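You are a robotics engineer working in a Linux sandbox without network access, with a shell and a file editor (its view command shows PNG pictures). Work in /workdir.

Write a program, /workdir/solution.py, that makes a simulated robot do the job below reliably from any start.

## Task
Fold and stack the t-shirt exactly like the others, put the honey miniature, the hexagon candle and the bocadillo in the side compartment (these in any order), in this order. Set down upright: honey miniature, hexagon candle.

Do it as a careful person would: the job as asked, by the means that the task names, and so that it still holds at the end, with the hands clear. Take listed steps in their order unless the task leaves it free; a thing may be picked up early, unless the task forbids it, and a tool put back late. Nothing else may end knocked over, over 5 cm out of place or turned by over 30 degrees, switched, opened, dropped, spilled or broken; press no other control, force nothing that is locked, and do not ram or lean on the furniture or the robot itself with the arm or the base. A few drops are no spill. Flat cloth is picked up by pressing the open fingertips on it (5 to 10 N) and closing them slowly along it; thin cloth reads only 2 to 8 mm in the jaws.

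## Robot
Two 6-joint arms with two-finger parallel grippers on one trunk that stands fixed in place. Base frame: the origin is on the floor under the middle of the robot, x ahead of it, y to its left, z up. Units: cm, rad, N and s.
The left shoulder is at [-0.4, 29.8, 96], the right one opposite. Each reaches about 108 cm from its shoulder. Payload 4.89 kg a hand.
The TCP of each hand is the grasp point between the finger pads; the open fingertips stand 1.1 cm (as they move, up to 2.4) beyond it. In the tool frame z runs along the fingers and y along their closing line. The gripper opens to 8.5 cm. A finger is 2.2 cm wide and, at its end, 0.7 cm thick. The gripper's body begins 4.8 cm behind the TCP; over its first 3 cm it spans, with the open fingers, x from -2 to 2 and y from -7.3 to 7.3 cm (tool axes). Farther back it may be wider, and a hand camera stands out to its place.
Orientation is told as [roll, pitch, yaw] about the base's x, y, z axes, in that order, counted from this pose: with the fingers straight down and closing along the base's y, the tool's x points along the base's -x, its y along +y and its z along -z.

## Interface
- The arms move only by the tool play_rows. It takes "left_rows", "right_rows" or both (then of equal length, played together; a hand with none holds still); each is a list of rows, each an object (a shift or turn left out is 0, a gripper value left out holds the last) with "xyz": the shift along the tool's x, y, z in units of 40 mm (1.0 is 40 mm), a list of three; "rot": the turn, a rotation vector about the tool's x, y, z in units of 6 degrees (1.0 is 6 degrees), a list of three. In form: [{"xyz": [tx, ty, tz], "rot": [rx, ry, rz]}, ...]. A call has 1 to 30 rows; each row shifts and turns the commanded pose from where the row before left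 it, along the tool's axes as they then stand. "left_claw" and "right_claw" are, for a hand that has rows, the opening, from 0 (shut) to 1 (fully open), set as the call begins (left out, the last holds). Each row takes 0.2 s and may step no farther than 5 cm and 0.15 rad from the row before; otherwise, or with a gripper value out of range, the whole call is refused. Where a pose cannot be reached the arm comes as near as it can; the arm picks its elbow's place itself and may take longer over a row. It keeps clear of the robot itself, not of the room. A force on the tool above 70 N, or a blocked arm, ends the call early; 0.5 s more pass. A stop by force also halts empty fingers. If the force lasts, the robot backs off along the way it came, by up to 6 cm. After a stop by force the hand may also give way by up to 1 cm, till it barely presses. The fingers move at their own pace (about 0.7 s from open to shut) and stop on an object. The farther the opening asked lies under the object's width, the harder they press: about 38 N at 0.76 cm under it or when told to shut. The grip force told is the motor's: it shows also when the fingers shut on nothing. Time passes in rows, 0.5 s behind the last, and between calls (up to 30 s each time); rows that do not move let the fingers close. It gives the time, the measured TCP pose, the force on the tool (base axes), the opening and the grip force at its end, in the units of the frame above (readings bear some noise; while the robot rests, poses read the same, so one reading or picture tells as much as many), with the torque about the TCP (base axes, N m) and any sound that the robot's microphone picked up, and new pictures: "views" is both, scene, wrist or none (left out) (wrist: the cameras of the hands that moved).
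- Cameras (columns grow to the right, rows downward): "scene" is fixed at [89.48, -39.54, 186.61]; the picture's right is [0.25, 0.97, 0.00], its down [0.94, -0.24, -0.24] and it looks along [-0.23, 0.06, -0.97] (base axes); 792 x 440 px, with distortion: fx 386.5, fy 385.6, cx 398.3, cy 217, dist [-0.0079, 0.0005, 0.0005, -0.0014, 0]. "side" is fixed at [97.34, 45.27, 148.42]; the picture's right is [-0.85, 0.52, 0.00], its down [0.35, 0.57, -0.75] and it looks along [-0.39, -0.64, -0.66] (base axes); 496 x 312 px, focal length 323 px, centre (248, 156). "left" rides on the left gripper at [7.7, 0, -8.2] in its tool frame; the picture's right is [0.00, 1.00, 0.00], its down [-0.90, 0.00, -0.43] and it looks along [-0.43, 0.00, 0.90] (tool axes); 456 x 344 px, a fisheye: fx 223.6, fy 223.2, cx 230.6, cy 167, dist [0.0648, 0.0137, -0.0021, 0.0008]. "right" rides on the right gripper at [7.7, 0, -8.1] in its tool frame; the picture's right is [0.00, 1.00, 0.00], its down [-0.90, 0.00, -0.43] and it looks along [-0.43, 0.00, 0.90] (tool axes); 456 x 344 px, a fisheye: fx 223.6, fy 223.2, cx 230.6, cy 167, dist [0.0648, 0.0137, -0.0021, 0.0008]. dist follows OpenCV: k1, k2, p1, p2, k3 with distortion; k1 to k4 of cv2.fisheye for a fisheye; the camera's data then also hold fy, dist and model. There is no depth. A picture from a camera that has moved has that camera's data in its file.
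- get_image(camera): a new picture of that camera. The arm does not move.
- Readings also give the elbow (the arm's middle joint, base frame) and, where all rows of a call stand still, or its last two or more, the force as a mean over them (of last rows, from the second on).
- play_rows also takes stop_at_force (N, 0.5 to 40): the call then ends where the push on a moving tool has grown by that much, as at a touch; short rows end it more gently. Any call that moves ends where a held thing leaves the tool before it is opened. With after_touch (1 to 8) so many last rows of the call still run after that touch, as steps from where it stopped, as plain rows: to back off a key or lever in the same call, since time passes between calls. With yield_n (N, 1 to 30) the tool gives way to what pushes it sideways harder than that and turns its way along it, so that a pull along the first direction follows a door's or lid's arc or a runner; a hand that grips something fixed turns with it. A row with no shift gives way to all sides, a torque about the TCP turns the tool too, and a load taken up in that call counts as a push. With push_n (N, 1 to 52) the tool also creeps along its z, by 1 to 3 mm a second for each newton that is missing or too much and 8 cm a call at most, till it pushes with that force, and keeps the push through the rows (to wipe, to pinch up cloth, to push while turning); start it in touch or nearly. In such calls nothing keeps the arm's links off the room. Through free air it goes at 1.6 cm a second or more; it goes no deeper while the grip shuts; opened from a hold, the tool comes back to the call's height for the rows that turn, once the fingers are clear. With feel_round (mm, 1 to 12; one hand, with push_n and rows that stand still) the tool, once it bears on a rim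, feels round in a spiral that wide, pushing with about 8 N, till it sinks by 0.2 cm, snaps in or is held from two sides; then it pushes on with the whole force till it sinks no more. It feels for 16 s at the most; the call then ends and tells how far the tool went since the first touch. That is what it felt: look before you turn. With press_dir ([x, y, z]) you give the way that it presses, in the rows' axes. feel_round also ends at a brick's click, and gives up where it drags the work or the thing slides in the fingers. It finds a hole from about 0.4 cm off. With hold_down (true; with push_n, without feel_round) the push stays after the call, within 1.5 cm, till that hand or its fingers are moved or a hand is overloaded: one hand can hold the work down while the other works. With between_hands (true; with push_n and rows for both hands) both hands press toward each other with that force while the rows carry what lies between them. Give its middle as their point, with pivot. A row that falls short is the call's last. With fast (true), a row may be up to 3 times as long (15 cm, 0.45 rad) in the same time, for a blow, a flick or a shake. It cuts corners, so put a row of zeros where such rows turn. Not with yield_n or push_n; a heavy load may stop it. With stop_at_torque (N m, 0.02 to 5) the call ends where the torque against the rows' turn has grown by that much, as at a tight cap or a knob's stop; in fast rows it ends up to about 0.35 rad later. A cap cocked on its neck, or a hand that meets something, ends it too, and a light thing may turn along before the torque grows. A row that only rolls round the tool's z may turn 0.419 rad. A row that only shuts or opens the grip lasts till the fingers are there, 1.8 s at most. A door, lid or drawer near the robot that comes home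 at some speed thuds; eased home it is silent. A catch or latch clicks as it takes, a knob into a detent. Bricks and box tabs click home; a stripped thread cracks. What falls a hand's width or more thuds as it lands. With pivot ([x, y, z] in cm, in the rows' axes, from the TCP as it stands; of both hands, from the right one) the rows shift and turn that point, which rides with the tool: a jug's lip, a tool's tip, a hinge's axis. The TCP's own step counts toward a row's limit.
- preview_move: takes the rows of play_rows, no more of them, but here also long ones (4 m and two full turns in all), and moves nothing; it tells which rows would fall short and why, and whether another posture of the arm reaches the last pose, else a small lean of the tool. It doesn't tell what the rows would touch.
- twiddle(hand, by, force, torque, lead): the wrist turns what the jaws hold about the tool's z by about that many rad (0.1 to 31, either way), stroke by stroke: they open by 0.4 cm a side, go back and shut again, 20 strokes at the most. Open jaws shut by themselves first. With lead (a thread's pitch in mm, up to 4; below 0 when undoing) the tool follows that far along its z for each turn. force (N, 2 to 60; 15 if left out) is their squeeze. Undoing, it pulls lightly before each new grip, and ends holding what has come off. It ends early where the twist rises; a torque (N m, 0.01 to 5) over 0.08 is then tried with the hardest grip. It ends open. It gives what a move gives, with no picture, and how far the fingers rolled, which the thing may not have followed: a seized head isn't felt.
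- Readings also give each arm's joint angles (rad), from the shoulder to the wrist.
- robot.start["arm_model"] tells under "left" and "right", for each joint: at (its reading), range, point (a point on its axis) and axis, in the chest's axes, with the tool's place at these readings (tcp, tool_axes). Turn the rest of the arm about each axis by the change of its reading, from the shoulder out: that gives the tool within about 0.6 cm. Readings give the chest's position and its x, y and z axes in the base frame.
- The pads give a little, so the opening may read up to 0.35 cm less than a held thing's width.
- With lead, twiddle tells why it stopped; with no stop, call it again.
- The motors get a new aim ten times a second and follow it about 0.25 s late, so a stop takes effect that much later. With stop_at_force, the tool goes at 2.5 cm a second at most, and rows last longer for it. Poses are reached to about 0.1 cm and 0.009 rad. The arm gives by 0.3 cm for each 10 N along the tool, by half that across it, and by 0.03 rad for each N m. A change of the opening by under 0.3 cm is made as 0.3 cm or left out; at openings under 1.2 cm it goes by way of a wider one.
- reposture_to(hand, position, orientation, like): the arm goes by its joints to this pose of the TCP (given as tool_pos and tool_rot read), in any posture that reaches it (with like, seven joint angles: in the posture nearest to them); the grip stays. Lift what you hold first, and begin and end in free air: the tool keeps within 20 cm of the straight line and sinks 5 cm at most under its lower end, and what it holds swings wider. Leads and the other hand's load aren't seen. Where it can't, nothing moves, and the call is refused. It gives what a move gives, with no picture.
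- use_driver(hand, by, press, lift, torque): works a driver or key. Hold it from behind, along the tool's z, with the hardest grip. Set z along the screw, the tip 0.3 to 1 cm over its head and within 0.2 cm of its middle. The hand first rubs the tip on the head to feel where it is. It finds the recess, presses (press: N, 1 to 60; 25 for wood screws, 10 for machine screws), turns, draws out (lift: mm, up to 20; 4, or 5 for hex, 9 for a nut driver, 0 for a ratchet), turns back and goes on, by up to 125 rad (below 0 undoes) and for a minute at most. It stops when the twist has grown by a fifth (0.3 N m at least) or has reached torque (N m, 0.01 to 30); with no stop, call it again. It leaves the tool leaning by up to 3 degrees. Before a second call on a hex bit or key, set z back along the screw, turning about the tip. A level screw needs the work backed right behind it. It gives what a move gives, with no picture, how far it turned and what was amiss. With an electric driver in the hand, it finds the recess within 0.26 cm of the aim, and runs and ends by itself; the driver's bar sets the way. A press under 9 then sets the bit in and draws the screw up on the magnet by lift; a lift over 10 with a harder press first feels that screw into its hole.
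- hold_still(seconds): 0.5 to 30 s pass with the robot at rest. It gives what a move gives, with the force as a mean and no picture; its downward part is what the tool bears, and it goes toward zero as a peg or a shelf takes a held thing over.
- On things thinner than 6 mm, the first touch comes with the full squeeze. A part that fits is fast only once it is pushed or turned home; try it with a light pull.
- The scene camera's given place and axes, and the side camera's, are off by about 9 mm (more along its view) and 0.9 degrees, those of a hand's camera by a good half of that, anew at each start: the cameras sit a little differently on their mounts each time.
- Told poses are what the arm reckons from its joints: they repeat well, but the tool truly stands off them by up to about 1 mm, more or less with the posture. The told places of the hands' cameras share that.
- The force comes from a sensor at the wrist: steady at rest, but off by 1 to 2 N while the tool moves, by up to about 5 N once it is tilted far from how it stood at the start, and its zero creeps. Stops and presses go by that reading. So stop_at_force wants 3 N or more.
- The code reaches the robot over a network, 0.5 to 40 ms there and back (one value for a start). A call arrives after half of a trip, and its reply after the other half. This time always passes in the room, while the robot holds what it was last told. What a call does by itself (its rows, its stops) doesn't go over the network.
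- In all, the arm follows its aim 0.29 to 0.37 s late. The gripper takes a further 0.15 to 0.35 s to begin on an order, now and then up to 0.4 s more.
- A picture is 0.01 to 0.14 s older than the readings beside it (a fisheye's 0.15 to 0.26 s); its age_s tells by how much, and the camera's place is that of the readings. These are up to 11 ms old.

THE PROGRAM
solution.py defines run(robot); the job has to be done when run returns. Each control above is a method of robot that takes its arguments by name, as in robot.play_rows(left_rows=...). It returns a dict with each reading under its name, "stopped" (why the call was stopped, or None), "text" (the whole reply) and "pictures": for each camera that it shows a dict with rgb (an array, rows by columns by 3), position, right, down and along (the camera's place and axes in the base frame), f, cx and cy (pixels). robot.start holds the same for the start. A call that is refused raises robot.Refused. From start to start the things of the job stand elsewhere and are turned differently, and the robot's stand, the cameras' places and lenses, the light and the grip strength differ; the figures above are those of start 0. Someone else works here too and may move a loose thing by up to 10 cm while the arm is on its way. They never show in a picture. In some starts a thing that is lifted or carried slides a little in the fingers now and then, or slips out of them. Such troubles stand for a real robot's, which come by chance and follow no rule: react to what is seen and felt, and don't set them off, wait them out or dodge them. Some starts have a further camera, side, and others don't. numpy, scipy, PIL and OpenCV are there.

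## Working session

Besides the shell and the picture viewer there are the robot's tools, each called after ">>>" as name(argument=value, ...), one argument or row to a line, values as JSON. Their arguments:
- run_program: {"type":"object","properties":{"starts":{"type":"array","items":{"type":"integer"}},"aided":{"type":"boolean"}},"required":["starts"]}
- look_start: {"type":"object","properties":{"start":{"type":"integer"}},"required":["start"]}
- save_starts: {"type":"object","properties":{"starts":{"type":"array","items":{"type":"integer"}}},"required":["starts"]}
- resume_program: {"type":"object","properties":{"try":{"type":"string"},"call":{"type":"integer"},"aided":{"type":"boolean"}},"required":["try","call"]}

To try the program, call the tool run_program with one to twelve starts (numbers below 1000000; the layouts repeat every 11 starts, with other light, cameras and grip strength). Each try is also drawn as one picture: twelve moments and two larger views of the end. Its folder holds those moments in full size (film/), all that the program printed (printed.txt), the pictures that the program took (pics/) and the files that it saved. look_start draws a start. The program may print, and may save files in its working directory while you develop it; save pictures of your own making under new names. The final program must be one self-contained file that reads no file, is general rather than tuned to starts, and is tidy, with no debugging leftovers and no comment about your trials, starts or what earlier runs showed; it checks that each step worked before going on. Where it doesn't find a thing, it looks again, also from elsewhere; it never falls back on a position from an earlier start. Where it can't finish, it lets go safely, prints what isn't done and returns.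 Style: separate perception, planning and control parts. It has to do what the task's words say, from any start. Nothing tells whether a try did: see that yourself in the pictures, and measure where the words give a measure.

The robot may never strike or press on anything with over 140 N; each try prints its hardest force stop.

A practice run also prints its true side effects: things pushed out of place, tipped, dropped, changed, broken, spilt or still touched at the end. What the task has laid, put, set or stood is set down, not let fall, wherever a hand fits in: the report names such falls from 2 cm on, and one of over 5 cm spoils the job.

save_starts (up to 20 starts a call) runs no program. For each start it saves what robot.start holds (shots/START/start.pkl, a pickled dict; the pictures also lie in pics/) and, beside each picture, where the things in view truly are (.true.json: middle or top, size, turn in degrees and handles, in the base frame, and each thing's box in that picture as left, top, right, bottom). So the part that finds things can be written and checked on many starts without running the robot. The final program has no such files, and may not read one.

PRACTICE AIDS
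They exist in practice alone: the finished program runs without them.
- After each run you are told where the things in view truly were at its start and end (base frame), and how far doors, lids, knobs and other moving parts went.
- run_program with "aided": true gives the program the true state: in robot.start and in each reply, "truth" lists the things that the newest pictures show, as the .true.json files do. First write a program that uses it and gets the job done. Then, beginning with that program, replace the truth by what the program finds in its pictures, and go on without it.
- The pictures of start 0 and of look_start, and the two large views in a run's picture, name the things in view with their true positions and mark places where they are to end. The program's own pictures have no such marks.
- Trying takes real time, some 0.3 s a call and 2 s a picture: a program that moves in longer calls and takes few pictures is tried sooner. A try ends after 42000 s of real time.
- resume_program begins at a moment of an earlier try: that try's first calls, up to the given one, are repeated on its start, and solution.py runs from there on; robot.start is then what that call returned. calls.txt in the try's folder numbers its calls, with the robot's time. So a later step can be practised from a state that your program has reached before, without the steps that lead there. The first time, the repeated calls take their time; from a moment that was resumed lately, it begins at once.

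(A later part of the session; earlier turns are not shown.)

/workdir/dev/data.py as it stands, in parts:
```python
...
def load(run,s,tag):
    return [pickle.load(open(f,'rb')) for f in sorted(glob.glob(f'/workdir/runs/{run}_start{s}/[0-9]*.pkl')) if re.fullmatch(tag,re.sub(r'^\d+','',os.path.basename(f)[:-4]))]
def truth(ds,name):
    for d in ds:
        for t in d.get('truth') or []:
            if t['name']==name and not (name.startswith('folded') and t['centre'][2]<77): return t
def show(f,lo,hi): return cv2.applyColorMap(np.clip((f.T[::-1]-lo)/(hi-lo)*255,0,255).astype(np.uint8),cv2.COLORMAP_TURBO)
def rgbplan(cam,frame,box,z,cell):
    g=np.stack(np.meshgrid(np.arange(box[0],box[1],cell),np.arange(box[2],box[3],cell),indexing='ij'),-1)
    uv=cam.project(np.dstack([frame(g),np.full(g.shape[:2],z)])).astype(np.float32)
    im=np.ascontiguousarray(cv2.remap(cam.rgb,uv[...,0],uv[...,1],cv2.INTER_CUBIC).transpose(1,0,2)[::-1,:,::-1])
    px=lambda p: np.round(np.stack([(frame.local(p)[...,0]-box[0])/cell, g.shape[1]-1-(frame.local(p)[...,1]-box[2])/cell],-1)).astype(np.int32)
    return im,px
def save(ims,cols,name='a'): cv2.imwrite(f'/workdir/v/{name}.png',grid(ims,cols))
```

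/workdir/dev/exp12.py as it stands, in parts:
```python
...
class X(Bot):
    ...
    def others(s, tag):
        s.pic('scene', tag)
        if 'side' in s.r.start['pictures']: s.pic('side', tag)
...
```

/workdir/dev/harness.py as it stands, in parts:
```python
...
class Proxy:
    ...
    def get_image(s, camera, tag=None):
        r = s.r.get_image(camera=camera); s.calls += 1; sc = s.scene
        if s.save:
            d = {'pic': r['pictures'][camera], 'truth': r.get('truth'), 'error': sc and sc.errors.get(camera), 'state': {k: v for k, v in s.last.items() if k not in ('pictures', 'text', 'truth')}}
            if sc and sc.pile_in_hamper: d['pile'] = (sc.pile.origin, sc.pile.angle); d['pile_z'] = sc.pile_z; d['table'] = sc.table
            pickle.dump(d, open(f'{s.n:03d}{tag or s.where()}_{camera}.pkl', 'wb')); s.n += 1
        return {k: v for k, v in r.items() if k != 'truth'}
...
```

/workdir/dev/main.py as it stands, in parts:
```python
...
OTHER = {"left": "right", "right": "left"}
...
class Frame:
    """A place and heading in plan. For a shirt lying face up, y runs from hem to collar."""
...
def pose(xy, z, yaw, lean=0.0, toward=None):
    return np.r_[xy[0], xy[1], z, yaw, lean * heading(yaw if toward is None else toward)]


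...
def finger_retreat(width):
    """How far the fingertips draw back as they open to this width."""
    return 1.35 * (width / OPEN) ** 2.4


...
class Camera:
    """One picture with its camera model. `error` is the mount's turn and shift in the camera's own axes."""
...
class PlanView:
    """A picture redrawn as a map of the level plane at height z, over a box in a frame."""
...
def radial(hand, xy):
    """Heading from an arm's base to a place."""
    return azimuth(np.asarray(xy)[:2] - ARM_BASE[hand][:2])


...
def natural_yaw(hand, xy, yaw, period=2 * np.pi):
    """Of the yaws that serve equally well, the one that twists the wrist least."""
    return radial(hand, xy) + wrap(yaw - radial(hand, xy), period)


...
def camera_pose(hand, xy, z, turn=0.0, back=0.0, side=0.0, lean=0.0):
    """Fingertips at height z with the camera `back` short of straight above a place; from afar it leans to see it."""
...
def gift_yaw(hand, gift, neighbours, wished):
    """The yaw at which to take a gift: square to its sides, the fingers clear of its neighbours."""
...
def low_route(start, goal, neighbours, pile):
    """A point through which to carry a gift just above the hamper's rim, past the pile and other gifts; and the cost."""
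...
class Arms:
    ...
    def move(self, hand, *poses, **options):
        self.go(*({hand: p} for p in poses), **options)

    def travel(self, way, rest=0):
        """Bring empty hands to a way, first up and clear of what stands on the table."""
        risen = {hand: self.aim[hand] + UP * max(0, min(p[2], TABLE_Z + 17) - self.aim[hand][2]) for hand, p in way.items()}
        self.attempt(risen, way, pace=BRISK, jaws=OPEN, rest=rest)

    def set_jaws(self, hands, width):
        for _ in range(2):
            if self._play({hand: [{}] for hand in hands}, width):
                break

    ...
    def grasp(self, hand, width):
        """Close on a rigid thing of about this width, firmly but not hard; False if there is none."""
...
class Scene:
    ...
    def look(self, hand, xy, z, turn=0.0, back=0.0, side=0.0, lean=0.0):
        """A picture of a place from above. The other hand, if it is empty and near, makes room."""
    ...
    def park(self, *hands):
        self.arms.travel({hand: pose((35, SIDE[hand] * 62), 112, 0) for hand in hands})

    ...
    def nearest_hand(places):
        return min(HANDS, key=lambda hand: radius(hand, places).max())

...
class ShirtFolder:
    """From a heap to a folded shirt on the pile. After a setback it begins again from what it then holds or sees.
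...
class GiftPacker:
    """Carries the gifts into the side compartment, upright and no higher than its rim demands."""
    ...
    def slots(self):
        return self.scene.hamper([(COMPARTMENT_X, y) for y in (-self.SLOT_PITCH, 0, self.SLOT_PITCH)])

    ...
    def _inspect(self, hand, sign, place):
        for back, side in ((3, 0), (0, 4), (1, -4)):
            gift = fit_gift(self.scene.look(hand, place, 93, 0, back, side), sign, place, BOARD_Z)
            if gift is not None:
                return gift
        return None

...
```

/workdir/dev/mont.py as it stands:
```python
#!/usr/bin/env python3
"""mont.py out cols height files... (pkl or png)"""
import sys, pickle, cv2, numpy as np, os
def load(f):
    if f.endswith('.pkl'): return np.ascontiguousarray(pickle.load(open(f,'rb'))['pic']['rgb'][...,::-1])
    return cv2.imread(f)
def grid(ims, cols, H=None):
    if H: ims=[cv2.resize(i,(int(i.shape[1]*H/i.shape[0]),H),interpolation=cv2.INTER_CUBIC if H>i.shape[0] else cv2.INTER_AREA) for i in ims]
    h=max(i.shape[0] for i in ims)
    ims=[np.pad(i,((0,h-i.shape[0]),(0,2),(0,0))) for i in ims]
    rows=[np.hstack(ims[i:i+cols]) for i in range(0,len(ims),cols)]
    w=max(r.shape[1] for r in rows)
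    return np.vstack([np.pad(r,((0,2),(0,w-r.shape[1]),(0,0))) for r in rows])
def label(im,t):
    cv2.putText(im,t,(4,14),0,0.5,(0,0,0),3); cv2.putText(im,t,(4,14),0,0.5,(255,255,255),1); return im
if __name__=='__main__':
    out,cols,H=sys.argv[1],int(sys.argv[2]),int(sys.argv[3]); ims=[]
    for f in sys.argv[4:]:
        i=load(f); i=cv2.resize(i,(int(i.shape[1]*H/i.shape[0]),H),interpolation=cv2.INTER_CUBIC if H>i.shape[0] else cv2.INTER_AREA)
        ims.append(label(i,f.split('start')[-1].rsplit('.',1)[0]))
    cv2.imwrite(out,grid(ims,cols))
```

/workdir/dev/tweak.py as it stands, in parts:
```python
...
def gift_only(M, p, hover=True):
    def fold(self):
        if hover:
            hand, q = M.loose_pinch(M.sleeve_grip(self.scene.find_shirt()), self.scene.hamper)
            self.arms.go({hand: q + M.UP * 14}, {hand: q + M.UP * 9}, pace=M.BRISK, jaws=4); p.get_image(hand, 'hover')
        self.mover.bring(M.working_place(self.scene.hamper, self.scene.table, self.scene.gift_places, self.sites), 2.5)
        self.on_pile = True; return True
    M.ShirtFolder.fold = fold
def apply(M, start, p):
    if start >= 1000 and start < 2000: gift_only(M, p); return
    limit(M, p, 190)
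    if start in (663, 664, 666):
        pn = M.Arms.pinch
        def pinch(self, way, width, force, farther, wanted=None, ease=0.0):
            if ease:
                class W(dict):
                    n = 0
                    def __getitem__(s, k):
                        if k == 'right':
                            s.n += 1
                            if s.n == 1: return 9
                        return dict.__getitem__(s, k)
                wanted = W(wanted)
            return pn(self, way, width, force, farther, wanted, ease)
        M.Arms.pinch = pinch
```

View /workdir/v/a.png

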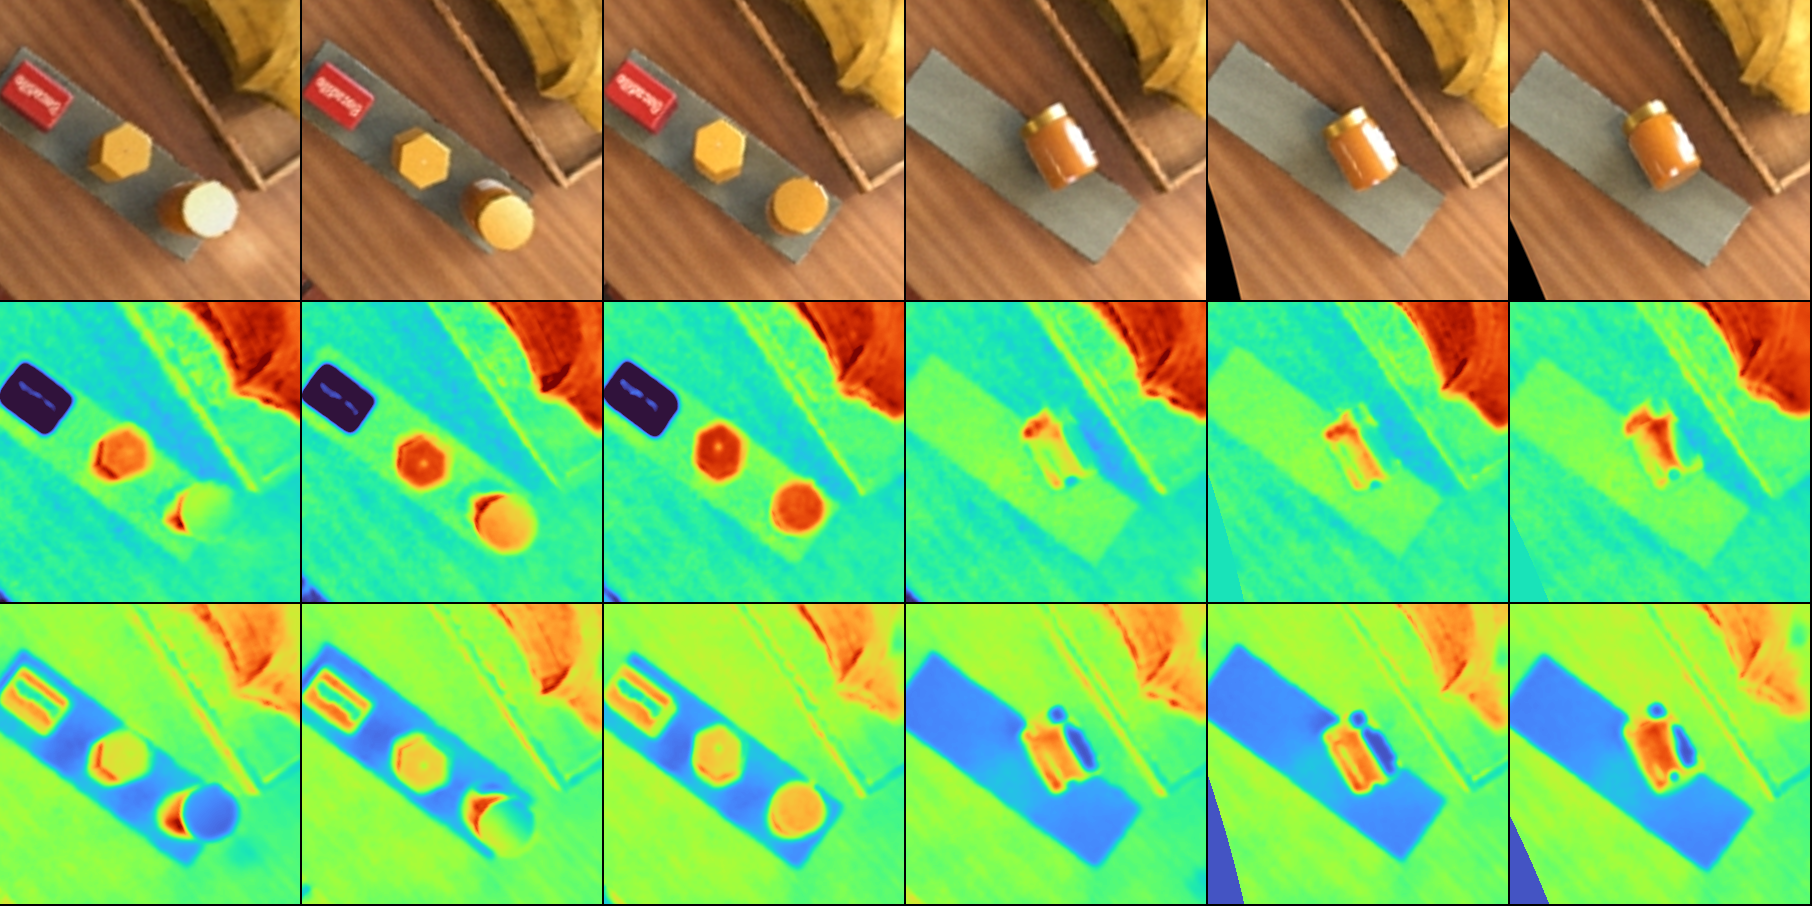

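```bash
cd /workdir/dev; python - <<'EOF'
s=open('tweak.py').read()
i=s.index('def apply(')
s=s[:i]+'''def topple(M, packer, hand, gift, slot, neighbours, share, turn):
    """take a gift and let it go at a slant somewhere on its way"""
    arms, scene, width = packer.arms, packer.scene, gift.kind.width
    over_foot = max(0.4, gift.kind.height - 3.4) - M.finger_retreat(width)
    yaw = M.gift_yaw(hand, gift, neighbours, M.radial(hand, gift.place))
    grip = M.pose(gift.place, M.BOARD_Z + over_foot + 1, yaw)
    arms.move(hand, grip + M.UP * 11, grip + M.UP * 6, pace=M.BRISK, jaws=width + 2.5)
    arms.move(hand, grip); arms.grasp(hand, width)
    via, _ = M.low_route(gift.place, slot, neighbours, scene.pile)
    at = gift.place + (via - gift.place) * 2 * share if share < .5 else via + (slot - via) * (2 * share - 1)
    y2 = M.natural_yaw(hand, at, scene.hamper.angle, np.pi) if share > .9 else M.radial(hand, at) + turn
    z = M.RIM_Z + 2.5 + over_foot
    arms.move(hand, M.pose(gift.place, z, yaw), M.pose(at, z, y2), M.pose(at, z, y2, -0.95), M.pose(at, z - 2.2, y2, -0.95), pace=M.CARRYING)
    arms.set_jaws([hand], 8.5); arms.move(hand, arms.aim[hand] + M.UP * 12)
    return at, y2
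def fallen_data(M, start, p):
    rng = np.random.default_rng(start)
    def fold(self): self.on_pile = True; return True
    M.ShirtFolder.fold = fold
    def pack(self):
        scene = self.scene; hand = scene.nearest_hand(scene.gift_places + list(self.slots())); scene.park(M.OTHER[hand])
        spots = [s for s in scene.gifts if s.sign > 0]; rng.shuffle(spots); others = scene.gift_places
        for k, spot in enumerate(spots):
            gift = self._inspect(hand, 1, spot.place); others = [o for o in others if o is not spot.place]
            share = (rng.choice([1.0, rng.uniform(.35, .55)]), rng.uniform(0.05, 0.3))[k]
            at, y2 = topple(M, self, hand, gift, self.slots()[1], others, share, rng.uniform(-1.5, 1.5))
            scene.look(hand, at, 106, 0, 11, 0); p.get_image(hand, 'tmp')
            t = [t for t in p.r.get_image(camera=hand)['truth'] if t['name'] == gift.kind.name]
            p.say('TOPPLED', gift.kind.name, share, at, y2, t)
            if t: at = np.array(t[0]['centre'][:2])
            others.append(at); tag = gift.kind.name[:3]
            for z, back, side in ((106, 11, 0), (106, 3, -8), (106, 3, 8), (93, 3, 0), (93, 0, 4), (93, 1, -4), (88, 2, 0)):
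                self.arms.travel({hand: M.camera_pose(hand, at, z, 0, back, side)}, rest=3); p.get_image(hand, tag + str(z))
    M.GiftPacker.pack = pack
def apply(M, start, p):
    if 2000 <= start < 2100: fallen_data(M, start, p); return
    if start >= 1000 and start < 2000: gift_only(M, p); return
'''
open('tweak.py','w').write(s)
EOF
sed -n 1,60p dry.py
```

```text
"""kinematic dry run of main.py with stubbed perception"""
import sys, os, pickle, numpy as np, importlib, harness, fake, tweak
from data import S13
W=pickle.load(open('world13.pkl','rb')); os.makedirs('/tmp/dry',exist_ok=True); os.chdir('/tmp/dry')
import main as M
for s in [int(a) for a in sys.argv[2:]] or S13[:11]:
    importlib.reload(M); mode=sys.argv[1]; w=W[s]; T=M.Frame(*w['pile']); r=fake.Fake(s%11); open('log.txt','w').close(); G=[g for g in w['gifts']]
    from data import load, truth
    t=truth(load('013',s,'heap.*'),'yellow t-shirt'); k=np.array(t['own_corners']); old=r.play_rows; st={'n':0,'gifts':[M.Spot(1,G[0]),M.Spot(1,G[1]),M.Spot(-1,G[2])],'face':mode=='down'}
    def play(**kw):
        out=old(**kw)
        for h in M.HANDS:
            c=kw.get(h+'_claw')
            if c==0: r.st[h+'_width']=.5
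            if c is not None: r.st[h+'_grip_force']=20
        return r.reply()
    r.play_rows=play; r.get_image=lambda camera: dict(pictures=r.start['pictures'])
    M.spot_pile=lambda c:T.origin; M.calibrate=lambda p,n,s:(np.zeros(6),n); M.fit_pile=lambda c,l:(T,.3); M.fit_hamper=lambda c,g,*a:(g[0],.08); M.find_table=lambda c,i:w['table']
    M.spot_gifts=lambda *a:list(st['gifts']); M.spot_loose_cloth=lambda *a:np.array(t['centre'][:2]); M.cloth_footprint=lambda *a:M.Footprint(np.array(t['centre'][:2]),k[2:,:2])
    M.sleeve_grip=lambda f:M.Grip(k[3,:2],-M.heading(M.azimuth(f.middle-k[2,:2])-.4),True)
    def hc(c,top):
        st['h']=st.get('h',0)+1; L=(38 if mode=='short' and st['h']<3 else 49 if st['h']==1 else 45); return top[:3]+np.array([(2,0,-L),(2,1,1-L),(2,5,2.-L)])
    M.hanging_cloth=hc
    def collar(c,site,pile):
        st['n']+=1; return site,(.6 if mode in('bad','flip') and st['n']<3 else .2),not((st['face'] or mode=='flip') and st['n']<3)
    M.fit_collar=collar; M.logo_point=lambda c,n,z:np.r_[n,z]; M.judge_fold=lambda *a:(3. if mode=='untidy' and st['n']<2 else 1.,1.); M.fit_gift=lambda c,sg,n,f:M.Gift(M.GIFT_KINDS[0 if sg>0 else 2],n,.3,.8)
    p=harness.Proxy(r,M); p.save=False; harness.instrument(M,p); M.run(p); print('layout',s%11,'clock',round(r.st['clock']),'calls',p.calls); os.system(f'cp log.txt log{s%11}.txt')
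```

>>> run_program(
  starts=[2002,2003,2004,2005,2006,2007,2008,2009,2010,2011,2012,2015],
  aided=true,
)

```text
start 2002: the program ran to its end; ended at 112 s after 101 calls; force stops 0; side effects: none; picture: runs/023_start2002/film.png
truly, at the start (base frame, cm): yellow t-shirt middle [86.6, -64.5, 77.7], its own corners (two of the hem, then the upper outer ends) [[89.2, -62.2, 74.7], [85.8, -63.0, 74.6], [76.6, -61.2, 74.6], [94.3, -71.1, 75.0]], the middle of its top edge [84.5, -68.8, 74.7], 20% lying open; honey miniature middle [53.6, -21.0, 78.1], turned -67.0 degrees; side compartment top [58.3, 8.3, 75.1], turned 142.0 degrees; hexagon candle middle [56.5, -27.7, 77.8], turned -67.0 degrees; bocadillo middle [59.6, -34.9, 76.6], turned -67.0 degrees; folded yellow t-shirt middle [72.1, -2.6, 78.2], turned 142.0 degrees; gift hamper middle [68.3, 0.3, 76.3], turned 142.0 degrees; gift board middle [56.7, -28.1, 74.9], turned -67.0 degrees; folded yellow t-shirt middle [72.2, -3.3, 76.1], turned 141.0 degrees
truly, at the end (base frame, cm): yellow t-shirt middle [86.6, -64.5, 77.7], its own corners (two of the hem, then the upper outer ends) [[89.2, -62.2, 74.7], [85.8, -63.0, 74.6], [76.6, -61.2, 74.6], [94.3, -71.1, 75.0]], the middle of its top edge [84.5, -68.8, 74.7], 20% lying open; honey miniature middle [58.1, -12.1, 76.6], turned 52.0 degrees; side compartment top [58.3, 8.3, 75.1], turned 142.0 degrees; hexagon candle middle [44.5, -22.4, 76.3], turned -119.0 degrees; bocadillo middle [59.6, -34.9, 76.6], turned -67.0 degrees
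Not done: put the honey miniature in the side compartment; put the hexagon candle in the side compartment; put the bocadillo in the side compartment

start 2003: the program ran to its end; ended at 119 s after 101 calls; force stops 0; side effects: none; picture: runs/023_start2003/film.png
truly, at the start (base frame, cm): yellow t-shirt middle [95.2, -68.1, 77.7], its own corners (two of the hem, then the upper outer ends) [[97.3, -65.3, 74.7], [94.1, -66.7, 74.6], [84.8, -66.6, 74.6], [103.9, -73.1, 75.0]], the middle of its top edge [93.8, -72.6, 74.7], 19% lying open; honey miniature middle [57.5, -40.2, 78.1], turned 137.0 degrees; side compartment top [54.6, 1.3, 75.1], turned 120.0 degrees; hexagon candle middle [52.1, -35.3, 77.8], turned 137.0 degrees; bocadillo middle [46.3, -29.9, 76.6], turned 137.0 degrees; folded yellow t-shirt middle [63.5, -13.9, 78.2], turned 121.0 degrees; gift hamper middle [61.1, -9.7, 76.3], turned 120.0 degrees; folded yellow t-shirt middle [63.2, -13.7, 76.1], turned 120.0 degrees; gift board middle [51.8, -34.9, 74.9], turned 137.0 degrees
truly, at the end (base frame, cm): yellow t-shirt middle [95.2, -68.1, 77.7], its own corners (two of the hem, then the upper outer ends) [[97.3, -65.3, 74.7], [94.1, -66.7, 74.6], [84.8, -66.6, 74.6], [103.9, -73.1, 75.0]], the middle of its top edge [93.8, -72.6, 74.7], 19% lying open; honey miniature middle [55.5, 3.7, 77.2], turned 124.0 degrees; side compartment top [54.6, 1.3, 75.1], turned 120.0 degrees; hexagon candle middle [46.2, -37.2, 76.3], turned -134.0 degrees; bocadillo middle [46.3, -29.9, 76.6], turned 137.0 degrees
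Not done: put the honey miniature in the side compartment; put the hexagon candle in the side compartment; put the bocadillo in the side compartment

start 2004: the program ran to its end; ended at 119 s after 101 calls; force stops 0; side effects: none; picture: runs/023_start2004/film.png
truly, at the start (base frame, cm): yellow t-shirt middle [77.2, -4.7, 77.7], its own corners (two of the hem, then the upper outer ends) [[80.7, -4.3, 74.7], [77.5, -3.0, 74.6], [71.2, 3.8, 74.6], [79.7, -14.6, 75.0]], the middle of its top edge [73.0, -6.9, 74.7], 19% lying open; honey miniature middle [73.7, 45.1, 78.1], turned 86.0 degrees; side compartment top [97.6, 70.1, 75.1], turned 86.0 degrees; hexagon candle middle [74.2, 52.4, 77.8], turned 86.0 degrees; bocadillo middle [74.7, 60.3, 76.6], turned 86.0 degrees; gift board middle [74.2, 52.9, 74.9], turned 86.0 degrees
truly, at the end (base frame, cm): yellow t-shirt middle [77.2, -4.7, 77.7], its own corners (two of the hem, then the upper outer ends) [[80.7, -4.3, 74.7], [77.5, -3.0, 74.6], [71.2, 3.8, 74.6], [79.7, -14.6, 75.0]], the middle of its top edge [73.0, -6.9, 74.7], 19% lying open; honey miniature middle [79.3, 56.3, 77.1], turned 114.0 degrees; side compartment top [97.6, 70.1, 75.1], turned 86.0 degrees; hexagon candle middle [64.5, 65.5, 76.3], turned -40.0 degrees; bocadillo middle [74.6, 60.4, 76.6], turned 86.0 degrees
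Not done: put the honey miniature in the side compartment; put the hexagon candle in the side compartment; put the bocadillo in the side compartment

start 2005: the program ran to its end; ended at 115 s after 101 calls; force stops 0; side effects: none; picture: runs/023_start2005/film.png
truly, at the start (base frame, cm): yellow t-shirt middle [82.4, -68.8, 77.7], its own corners (two of the hem, then the upper outer ends) [[85.0, -66.4, 74.7], [81.6, -67.3, 74.6], [72.4, -65.7, 74.6], [90.3, -75.2, 75.0]], the middle of its top edge [80.4, -73.1, 74.7], 19% lying open; honey miniature middle [43.4, -29.7, 78.1], turned -45.0 degrees; side compartment top [46.5, 2.8, 75.1], turned 146.0 degrees; hexagon candle middle [48.6, -34.9, 77.8], turned -45.0 degrees; bocadillo middle [54.2, -40.4, 76.6], turned -45.0 degrees; folded yellow t-shirt middle [61.0, -7.1, 78.2], turned 146.0 degrees; gift hamper middle [57.0, -4.4, 76.3], turned 146.0 degrees; folded yellow t-shirt middle [61.2, -7.8, 76.1], turned 145.0 degrees; gift board middle [49.0, -35.2, 74.9], turned -45.0 degrees
truly, at the end (base frame, cm): yellow t-shirt middle [82.4, -68.8, 77.7], its own corners (two of the hem, then the upper outer ends) [[85.0, -66.4, 74.7], [81.6, -67.3, 74.6], [72.4, -65.7, 74.6], [90.3, -75.2, 75.0]], the middle of its top edge [80.4, -73.1, 74.7], 19% lying open; honey miniature middle [42.4, -20.8, 76.6], turned -27.0 degrees; side compartment top [46.5, 2.8, 75.1], turned 146.0 degrees; hexagon candle middle [32.9, -33.8, 76.3], turned 173.0 degrees; bocadillo middle [54.2, -40.4, 76.6], turned -45.0 degrees
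Not done: put the honey miniature in the side compartment; put the hexagon candle in the side compartment; put the bocadillo in the side compartment

start 2006: the program ran to its end; ended at 115 s after 101 calls; force stops 0; side effects: none; picture: runs/023_start2006/film.png
truly, at the start (base frame, cm): yellow t-shirt middle [90.0, -82.6, 77.7], its own corners (two of the hem, then the upper outer ends) [[92.7, -80.4, 74.7], [89.2, -81.1, 74.6], [80.2, -78.8, 74.6], [97.3, -89.6, 75.0]], the middle of its top edge [87.6, -86.8, 74.7], 19% lying open; honey miniature middle [51.3, -40.7, 78.1], turned 156.0 degrees; side compartment top [44.4, -5.0, 75.1], turned 142.0 degrees; hexagon candle middle [44.6, -37.7, 77.8], turned 156.0 degrees; bocadillo middle [37.4, -34.5, 76.6], turned 156.0 degrees; gift board middle [44.2, -37.5, 74.9], turned 156.0 degrees; folded yellow t-shirt middle [58.4, -15.7, 78.2], turned 143.0 degrees; gift hamper middle [54.5, -12.8, 76.3], turned 142.0 degrees; folded yellow t-shirt middle [58.5, -16.5, 76.1], turned 142.0 degrees
truly, at the end (base frame, cm): yellow t-shirt middle [90.0, -82.6, 77.7], its own corners (two of the hem, then the upper outer ends) [[92.7, -80.4, 74.7], [89.2, -81.1, 74.6], [80.2, -78.8, 74.6], [97.3, -89.6, 75.0]], the middle of its top edge [87.6, -86.8, 74.7], 19% lying open; honey miniature middle [35.6, -20.9, 77.3], turned -79.0 degrees; side compartment top [44.4, -4.9, 75.1], turned 142.0 degrees; hexagon candle middle [47.6, -33.9, 76.8], turned -65.0 degrees; bocadillo middle [37.4, -34.5, 76.6], turned 156.0 degrees
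Not done: put the honey miniature in the side compartment; put the hexagon candle in the side compartment; put the bocadillo in the side compartment

start 2007: the program ran to its end; ended at 111 s after 101 calls; force stops 0; side effects: none; picture: runs/023_start2007/film.png
truly, at the start (base frame, cm): yellow t-shirt middle [91.8, -69.5, 77.7], its own corners (two of the hem, then the upper outer ends) [[94.5, -67.2, 74.7], [91.0, -67.9, 74.6], [82.0, -65.8, 74.6], [99.3, -76.2, 75.0]], the middle of its top edge [89.6, -73.7, 74.7], 19% lying open; honey miniature middle [49.8, -36.1, 78.1], turned 140.0 degrees; side compartment top [47.2, -3.6, 75.1], turned 150.0 degrees; hexagon candle middle [44.2, -31.5, 77.8], turned 140.0 degrees; bocadillo middle [38.1, -26.4, 76.6], turned 140.0 degrees; folded yellow t-shirt middle [62.5, -12.3, 78.2], turned 150.0 degrees; gift hamper middle [58.3, -10.0, 76.3], turned 150.0 degrees; folded yellow t-shirt middle [62.6, -12.9, 76.1], turned 150.0 degrees; gift board middle [43.8, -31.2, 74.9], turned 140.0 degrees
truly, at the end (base frame, cm): yellow t-shirt middle [91.8, -69.5, 77.7], its own corners (two of the hem, then the upper outer ends) [[94.5, -67.2, 74.7], [91.0, -67.9, 74.6], [82.0, -65.8, 74.6], [99.3, -76.2, 75.0]], the middle of its top edge [89.6, -73.7, 74.7], 19% lying open; honey miniature middle [43.1, -12.9, 78.2], turned 72.0 degrees; side compartment top [47.2, -3.6, 75.1], turned 150.0 degrees; hexagon candle middle [42.1, -21.8, 76.3], turned 53.0 degrees; bocadillo middle [38.1, -26.4, 76.6], turned 140.0 degrees
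Not done: put the honey miniature in the side compartment; put the hexagon candle in the side compartment; put the bocadillo in the side compartment

start 2008: the program ran to its end; ended at 119 s after 101 calls; force stops 0; side effects: gift honey on the floor; picture: runs/023_start2008/film.png
truly, at the start (base frame, cm): yellow t-shirt middle [95.2, -59.1, 77.7], its own corners (two of the hem, then the upper outer ends) [[98.2, -57.3, 74.7], [94.7, -57.5, 74.6], [86.1, -54.0, 74.6], [101.6, -67.0, 75.0]], the middle of its top edge [92.4, -62.9, 74.7], 19% lying open; honey miniature middle [54.6, -25.8, 78.1], turned 144.0 degrees; side compartment top [54.7, 8.9, 75.1], turned 125.0 degrees; hexagon candle middle [48.7, -21.5, 77.8], turned 144.0 degrees; bocadillo middle [42.4, -16.8, 76.6], turned 144.0 degrees; folded yellow t-shirt middle [64.8, -5.5, 78.2], turned 125.0 degrees; folded yellow t-shirt middle [64.2, -5.2, 76.1], turned 124.0 degrees; gift hamper middle [62.0, -1.6, 76.3], turned 125.0 degrees; gift board middle [48.3, -21.2, 74.9], turned 144.0 degrees
truly, at the end (base frame, cm): yellow t-shirt middle [95.2, -59.1, 77.7], its own corners (two of the hem, then the upper outer ends) [[98.2, -57.3, 74.7], [94.7, -57.5, 74.6], [86.1, -54.0, 74.6], [101.6, -67.0, 75.0]], the middle of its top edge [92.4, -62.9, 74.7], 19% lying open; honey miniature middle [18.4, -37.2, 2.1], turned -108.0 degrees; side compartment top [54.7, 8.9, 75.1], turned 125.0 degrees; hexagon candle middle [44.3, -7.1, 76.3], turned -134.0 degrees; bocadillo middle [42.4, -16.7, 76.6], turned 144.0 degrees
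Not done: put the honey miniature in the side compartment; put the hexagon candle in the side compartment; put the bocadillo in the side compartment

start 2009: the program ran to its end; ended at 114 s after 101 calls; force stops 0; side effects: none; picture: runs/023_start2009/film.png
truly, at the start (base frame, cm): yellow t-shirt middle [91.1, -76.6, 77.7], its own corners (two of the hem, then the upper outer ends) [[93.5, -74.0, 74.7], [90.2, -75.1, 74.6], [81.0, -74.0, 74.6], [99.3, -82.4, 75.0]], the middle of its top edge [89.4, -81.0, 74.7], 19% lying open; honey miniature middle [43.1, -30.6, 78.1], turned -46.0 degrees; side compartment top [60.2, -2.5, 75.1], turned 113.0 degrees; hexagon candle middle [48.3, -35.8, 77.8], turned -46.0 degrees; bocadillo middle [53.8, -41.5, 76.6], turned -46.0 degrees; gift board middle [48.6, -36.2, 74.9], turned -46.0 degrees; folded yellow t-shirt middle [67.0, -18.8, 78.2], turned 113.0 degrees; gift hamper middle [65.2, -14.4, 76.3], turned 113.0 degrees
truly, at the end (base frame, cm): yellow t-shirt middle [91.1, -76.6, 77.7], its own corners (two of the hem, then the upper outer ends) [[93.5, -74.0, 74.7], [90.2, -75.1, 74.6], [81.0, -74.0, 74.6], [99.3, -82.4, 75.0]], the middle of its top edge [89.4, -81.0, 74.7], 19% lying open; honey miniature middle [62.3, -1.3, 77.2], turned -65.0 degrees; side compartment top [60.2, -2.5, 75.1], turned 113.0 degrees; hexagon candle middle [46.3, -25.7, 76.3], turned -109.0 degrees; bocadillo middle [53.8, -41.5, 76.6], turned -46.0 degrees
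Not done: put the honey miniature in the side compartment; put the hexagon candle in the side compartment; put the bocadillo in the side compartment

start 2010: the program ran to its end; ended at 121 s after 101 calls; force stops 0; side effects: none; picture: runs/023_start2010/film.png
truly, at the start (base frame, cm): yellow t-shirt middle [88.8, -81.0, 77.7], its own corners (two of the hem, then the upper outer ends) [[89.8, -77.6, 74.7], [87.3, -80.1, 74.6], [78.6, -83.3, 74.6], [98.8, -82.4, 75.0]], the middle of its top edge [89.3, -85.7, 74.7], 19% lying open; honey miniature middle [38.6, -35.8, 78.1], turned 117.0 degrees; side compartment top [56.9, -7.0, 75.1], turned 124.0 degrees; hexagon candle middle [35.3, -29.3, 77.8], turned 117.0 degrees; bocadillo middle [31.7, -22.3, 76.6], turned 117.0 degrees; gift hamper middle [64.0, -17.7, 76.3], turned 124.0 degrees; folded yellow t-shirt middle [66.7, -21.7, 78.2], turned 124.0 degrees; folded yellow t-shirt middle [66.1, -21.4, 76.1], turned 123.0 degrees; gift board middle [35.1, -28.9, 74.9], turned 117.0 degrees
truly, at the end (base frame, cm): yellow t-shirt middle [88.8, -81.0, 77.7], its own corners (two of the hem, then the upper outer ends) [[89.8, -77.6, 74.7], [87.3, -80.1, 74.6], [78.6, -83.3, 74.6], [98.8, -82.4, 75.0]], the middle of its top edge [89.3, -85.7, 74.7], 19% lying open; honey miniature middle [57.8, -4.6, 77.2], turned 133.0 degrees; side compartment top [56.9, -7.0, 75.1], turned 124.0 degrees; hexagon candle middle [34.5, -27.6, 77.1], turned 177.0 degrees; bocadillo middle [31.7, -22.3, 76.6], turned 117.0 degrees
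Not done: put the honey miniature in the side compartment; put the hexagon candle in the side compartment; put the bocadillo in the side compartment

start 2011: the program ran to its end; ended at 110 s after 101 calls; force stops 0; side effects: gift honey broken; gift honey was dropped, not set down; picture: runs/023_start2011/film.png
truly, at the start (base frame, cm): yellow t-shirt middle [86.4, -62.8, 77.7], its own corners (two of the hem, then the upper outer ends) [[89.0, -60.5, 74.7], [85.6, -61.2, 74.6], [76.5, -59.2, 74.6], [93.9, -69.5, 75.0]], the middle of its top edge [84.2, -67.0, 74.7], 20% lying open; honey miniature middle [59.5, -38.9, 78.1], turned 135.0 degrees; side compartment top [52.8, -1.6, 75.1], turned 141.0 degrees; hexagon candle middle [54.3, -33.8, 77.8], turned 135.0 degrees; bocadillo middle [48.7, -28.2, 76.6], turned 135.0 degrees; gift hamper middle [62.7, -9.7, 76.3], turned 141.0 degrees; folded yellow t-shirt middle [66.5, -12.7, 78.2], turned 141.0 degrees; folded yellow t-shirt middle [66.5, -13.4, 76.1], turned 140.0 degrees; gift board middle [54.0, -33.4, 74.9], turned 135.0 degrees
truly, at the end (base frame, cm): yellow t-shirt middle [86.4, -62.8, 77.7], its own corners (two of the hem, then the upper outer ends) [[89.0, -60.5, 74.7], [85.6, -61.2, 74.6], [76.5, -59.2, 74.6], [93.9, -69.5, 75.0]], the middle of its top edge [84.2, -67.0, 74.7], 20% lying open; honey miniature middle [-746.3, 397.8, -5997.8], turned 158.0 degrees; side compartment top [52.8, -1.6, 75.1], turned 141.0 degrees; hexagon candle middle [43.6, -32.5, 76.3], turned 174.0 degrees; bocadillo middle [48.7, -28.2, 76.6], turned 135.0 degrees
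Not done: put the honey miniature in the side compartment; put the hexagon candle in the side compartment; put the bocadillo in the side compartment

start 2012: the program ran to its end; ended at 115 s after 101 calls; force stops 0; side effects: gift honey on the floor; gift honey was dropped, not set down; picture: runs/023_start2012/film.png
truly, at the start (base frame, cm): yellow t-shirt middle [96.4, -67.9, 77.7], its own corners (two of the hem, then the upper outer ends) [[99.4, -66.0, 74.7], [95.9, -66.2, 74.6], [87.3, -62.8, 74.6], [102.9, -75.6, 75.0]], the middle of its top edge [93.6, -71.7, 74.7], 20% lying open; honey miniature middle [45.2, -28.2, 78.1], turned -14.0 degrees; side compartment top [66.3, 3.9, 75.1], turned 129.0 degrees; hexagon candle middle [52.3, -29.9, 77.8], turned -14.0 degrees; bocadillo middle [60.0, -31.8, 76.6], turned -14.0 degrees; gift hamper middle [74.3, -6.2, 76.3], turned 129.0 degrees; folded yellow t-shirt middle [77.4, -9.9, 78.2], turned 129.0 degrees; folded yellow t-shirt middle [76.8, -9.7, 76.1], turned 128.0 degrees; gift board middle [52.8, -30.1, 74.9], turned -14.0 degrees
truly, at the end (base frame, cm): yellow t-shirt middle [96.4, -67.9, 77.7], its own corners (two of the hem, then the upper outer ends) [[99.4, -66.0, 74.7], [95.9, -66.2, 74.6], [87.3, -62.8, 74.6], [102.9, -75.6, 75.0]], the middle of its top edge [93.6, -71.7, 74.7], 20% lying open; honey miniature middle [30.9, -55.2, 2.1], turned 77.0 degrees; side compartment top [66.3, 3.9, 75.1], turned 129.0 degrees; hexagon candle middle [64.2, 2.7, 77.6], turned 38.0 degrees; bocadillo middle [60.0, -31.8, 76.6], turned -14.0 degrees
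Not done: put the honey miniature in the side compartment; put the hexagon candle in the side compartment; put the bocadillo in the side compartment

start 2015: the program ran to its end; ended at 121 s after 101 calls; force stops 0; side effects: gift honey on the floor; gift honey was dropped, not set down; picture: runs/023_start2015/film.png
truly, at the start (base frame, cm): yellow t-shirt middle [77.2, -4.7, 77.7], its own corners (two of the hem, then the upper outer ends) [[80.7, -4.3, 74.7], [77.5, -3.0, 74.6], [71.2, 3.8, 74.6], [79.7, -14.6, 75.0]], the middle of its top edge [73.0, -6.9, 74.7], 19% lying open; honey miniature middle [73.7, 45.1, 78.1], turned 86.0 degrees; side compartment top [97.6, 70.1, 75.1], turned 86.0 degrees; hexagon candle middle [74.2, 52.4, 77.8], turned 86.0 degrees; bocadillo middle [74.7, 60.3, 76.6], turned 86.0 degrees
truly, at the end (base frame, cm): yellow t-shirt middle [77.2, -4.7, 77.7], its own corners (two of the hem, then the upper outer ends) [[80.7, -4.3, 74.7], [77.5, -3.0, 74.6], [71.2, 3.8, 74.6], [79.7, -14.6, 75.0]], the middle of its top edge [73.0, -6.9, 74.7], 19% lying open; honey miniature middle [4.0, 50.2, 2.1], turned -137.0 degrees; side compartment top [97.6, 70.1, 75.1], turned 86.0 degrees; hexagon candle middle [68.6, 60.3, 76.3], turned -12.0 degrees; bocadillo middle [74.7, 60.3, 76.6], turned 86.0 degrees
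Not done: put the honey miniature in the side compartment; put the hexagon candle in the side compartment; put the bocadillo in the side compartment
```

```bash
cd /workdir/dev; cat > t61.py <<'EOF'
from data import *
from main import *
import sys
S=[2002,2003,2004,2005,2006,2007,2008,2009,2010,2011,2012,2015]
ims=[]
for tag,name in (('hon','honey miniature'),('hex','hexagon candle')):
  for s in S:
    ds=load('023',s,tag+r'\d+_\w+')
    if not ds: continue
    for k in (3,6):
        d=ds[k]; t=truth([d],name)
        if t is None or t['centre'][2]<70: continue
        cam=Camera(d['pic'],d['error']); F=Frame(t['centre'],np.pi/2)
        im,px=rgbplan(cam,F,(-6,6,-6,6),t['centre'][2],0.055); ims.append(label(im,f"{s} t{t['tilt']} y{t['yaw']:.0f}"))
save(ims,8)
EOF
python t61.py
```

```text
(no output)
```

View /workdir/v/a.png

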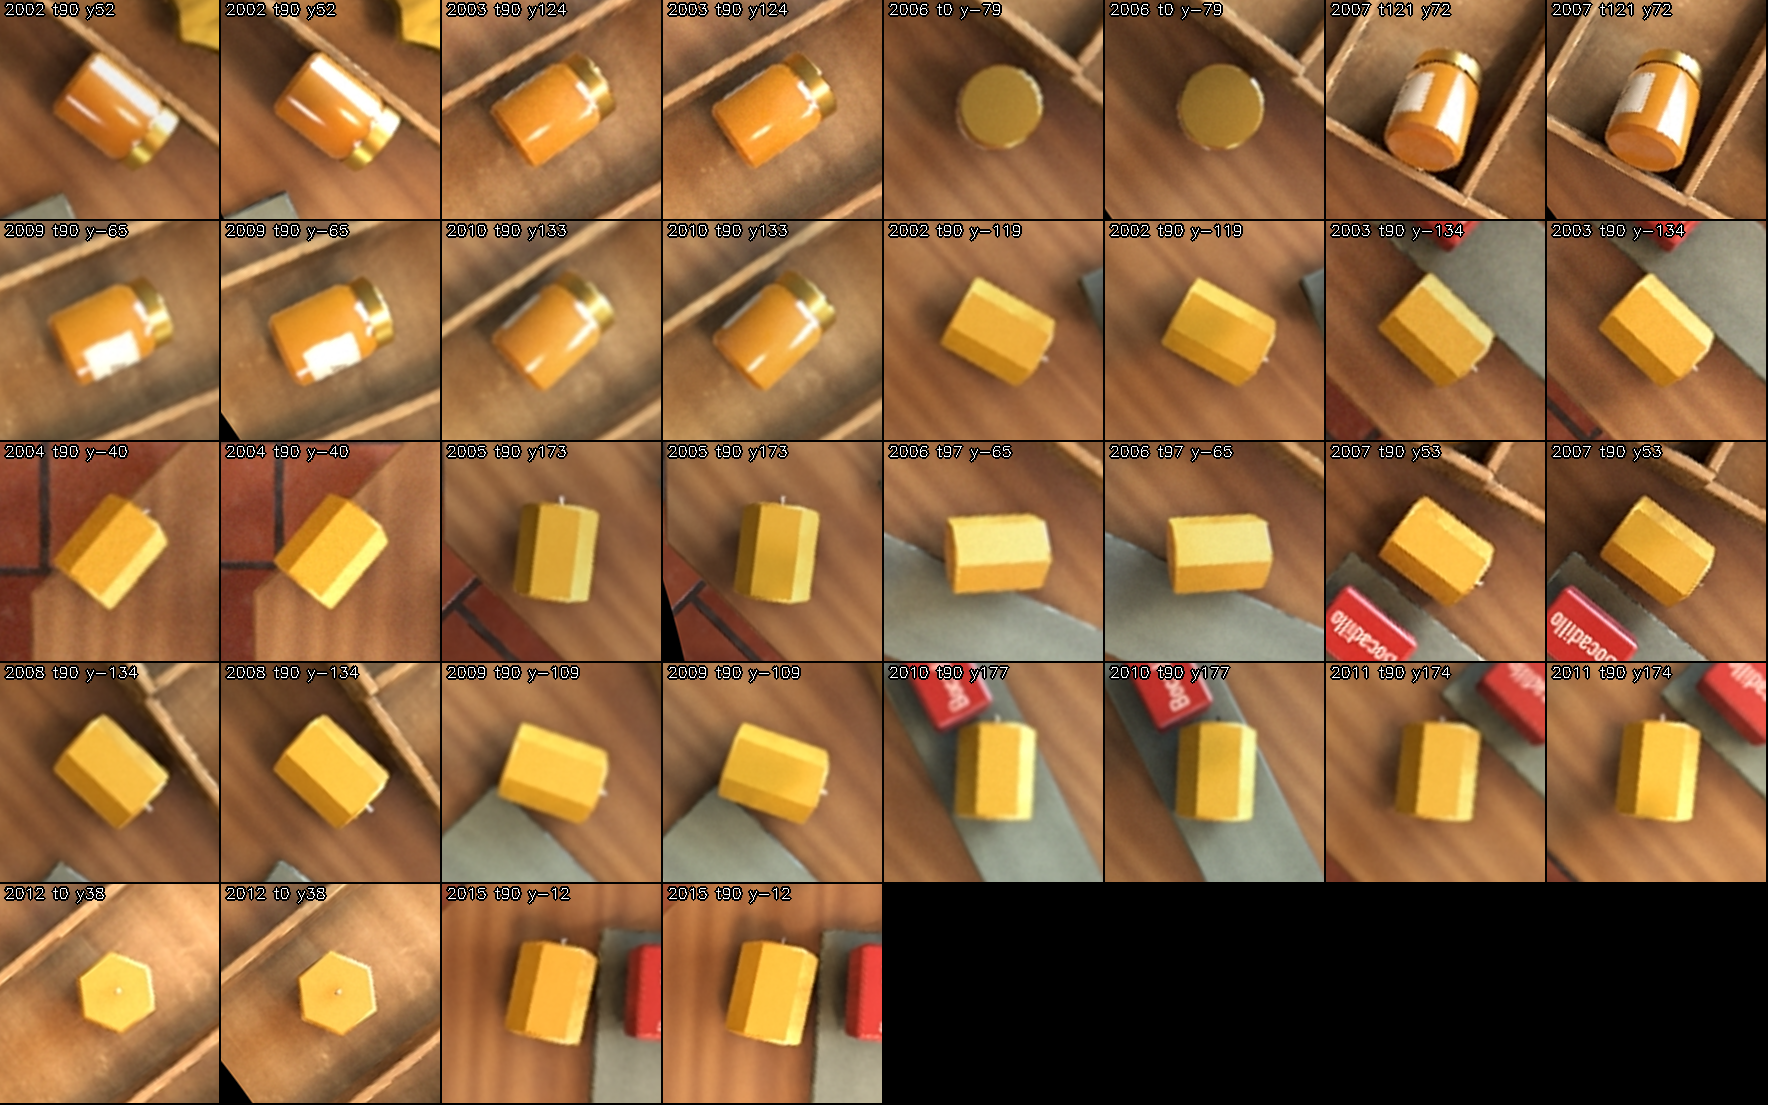

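```bash
cd /workdir/dev; cat > t62.py <<'EOF'
from data import *
from main import *
S=[2002,2003,2004,2005,2006,2007,2008,2009,2010,2011,2012,2015]
ims=[]
items=[(d,truth([d],'honey miniature')) for s in (2002,2003,2007,2009,2010) for d in load('023',s,r'hon\d+_\w+')[3:4]]
items+=[(d,{'centre':[42.4,-20.8,76.6]}) for d in load('023',2005,r'hex\d+_\w+')[:1]]+[(d,{'centre':[79.3,56.3,77.1]}) for d in load('023',2004,r'hex\d+_\w+')[:1]]+[(load('022',666,'find_gifts_right')[7],{'centre':[51.6,-21,77.4]})]
for f in ('rgb','y','w','g','b'):
  for d,t in items:
    cam=Camera(d['pic'],d['error']); F=Frame(t['centre'],np.pi/2); v=PlanView(cam,F,(-8,8,-8,8),t['centre'][2],0.08)
    ims.append({'rgb':lambda:rgbplan(cam,F,(-8,8,-8,8),t['centre'][2],0.08)[0],'y':lambda:show(v.yellowness,-.4,.8),'w':lambda:show(v.warmth,-.2,2),'g':lambda:show(v.greenness,-.9,.1),'b':lambda:show(v.brightness,4,5.6)}[f]())
save(ims,8)
EOF
python t62.py
```

```text
(no output)
```

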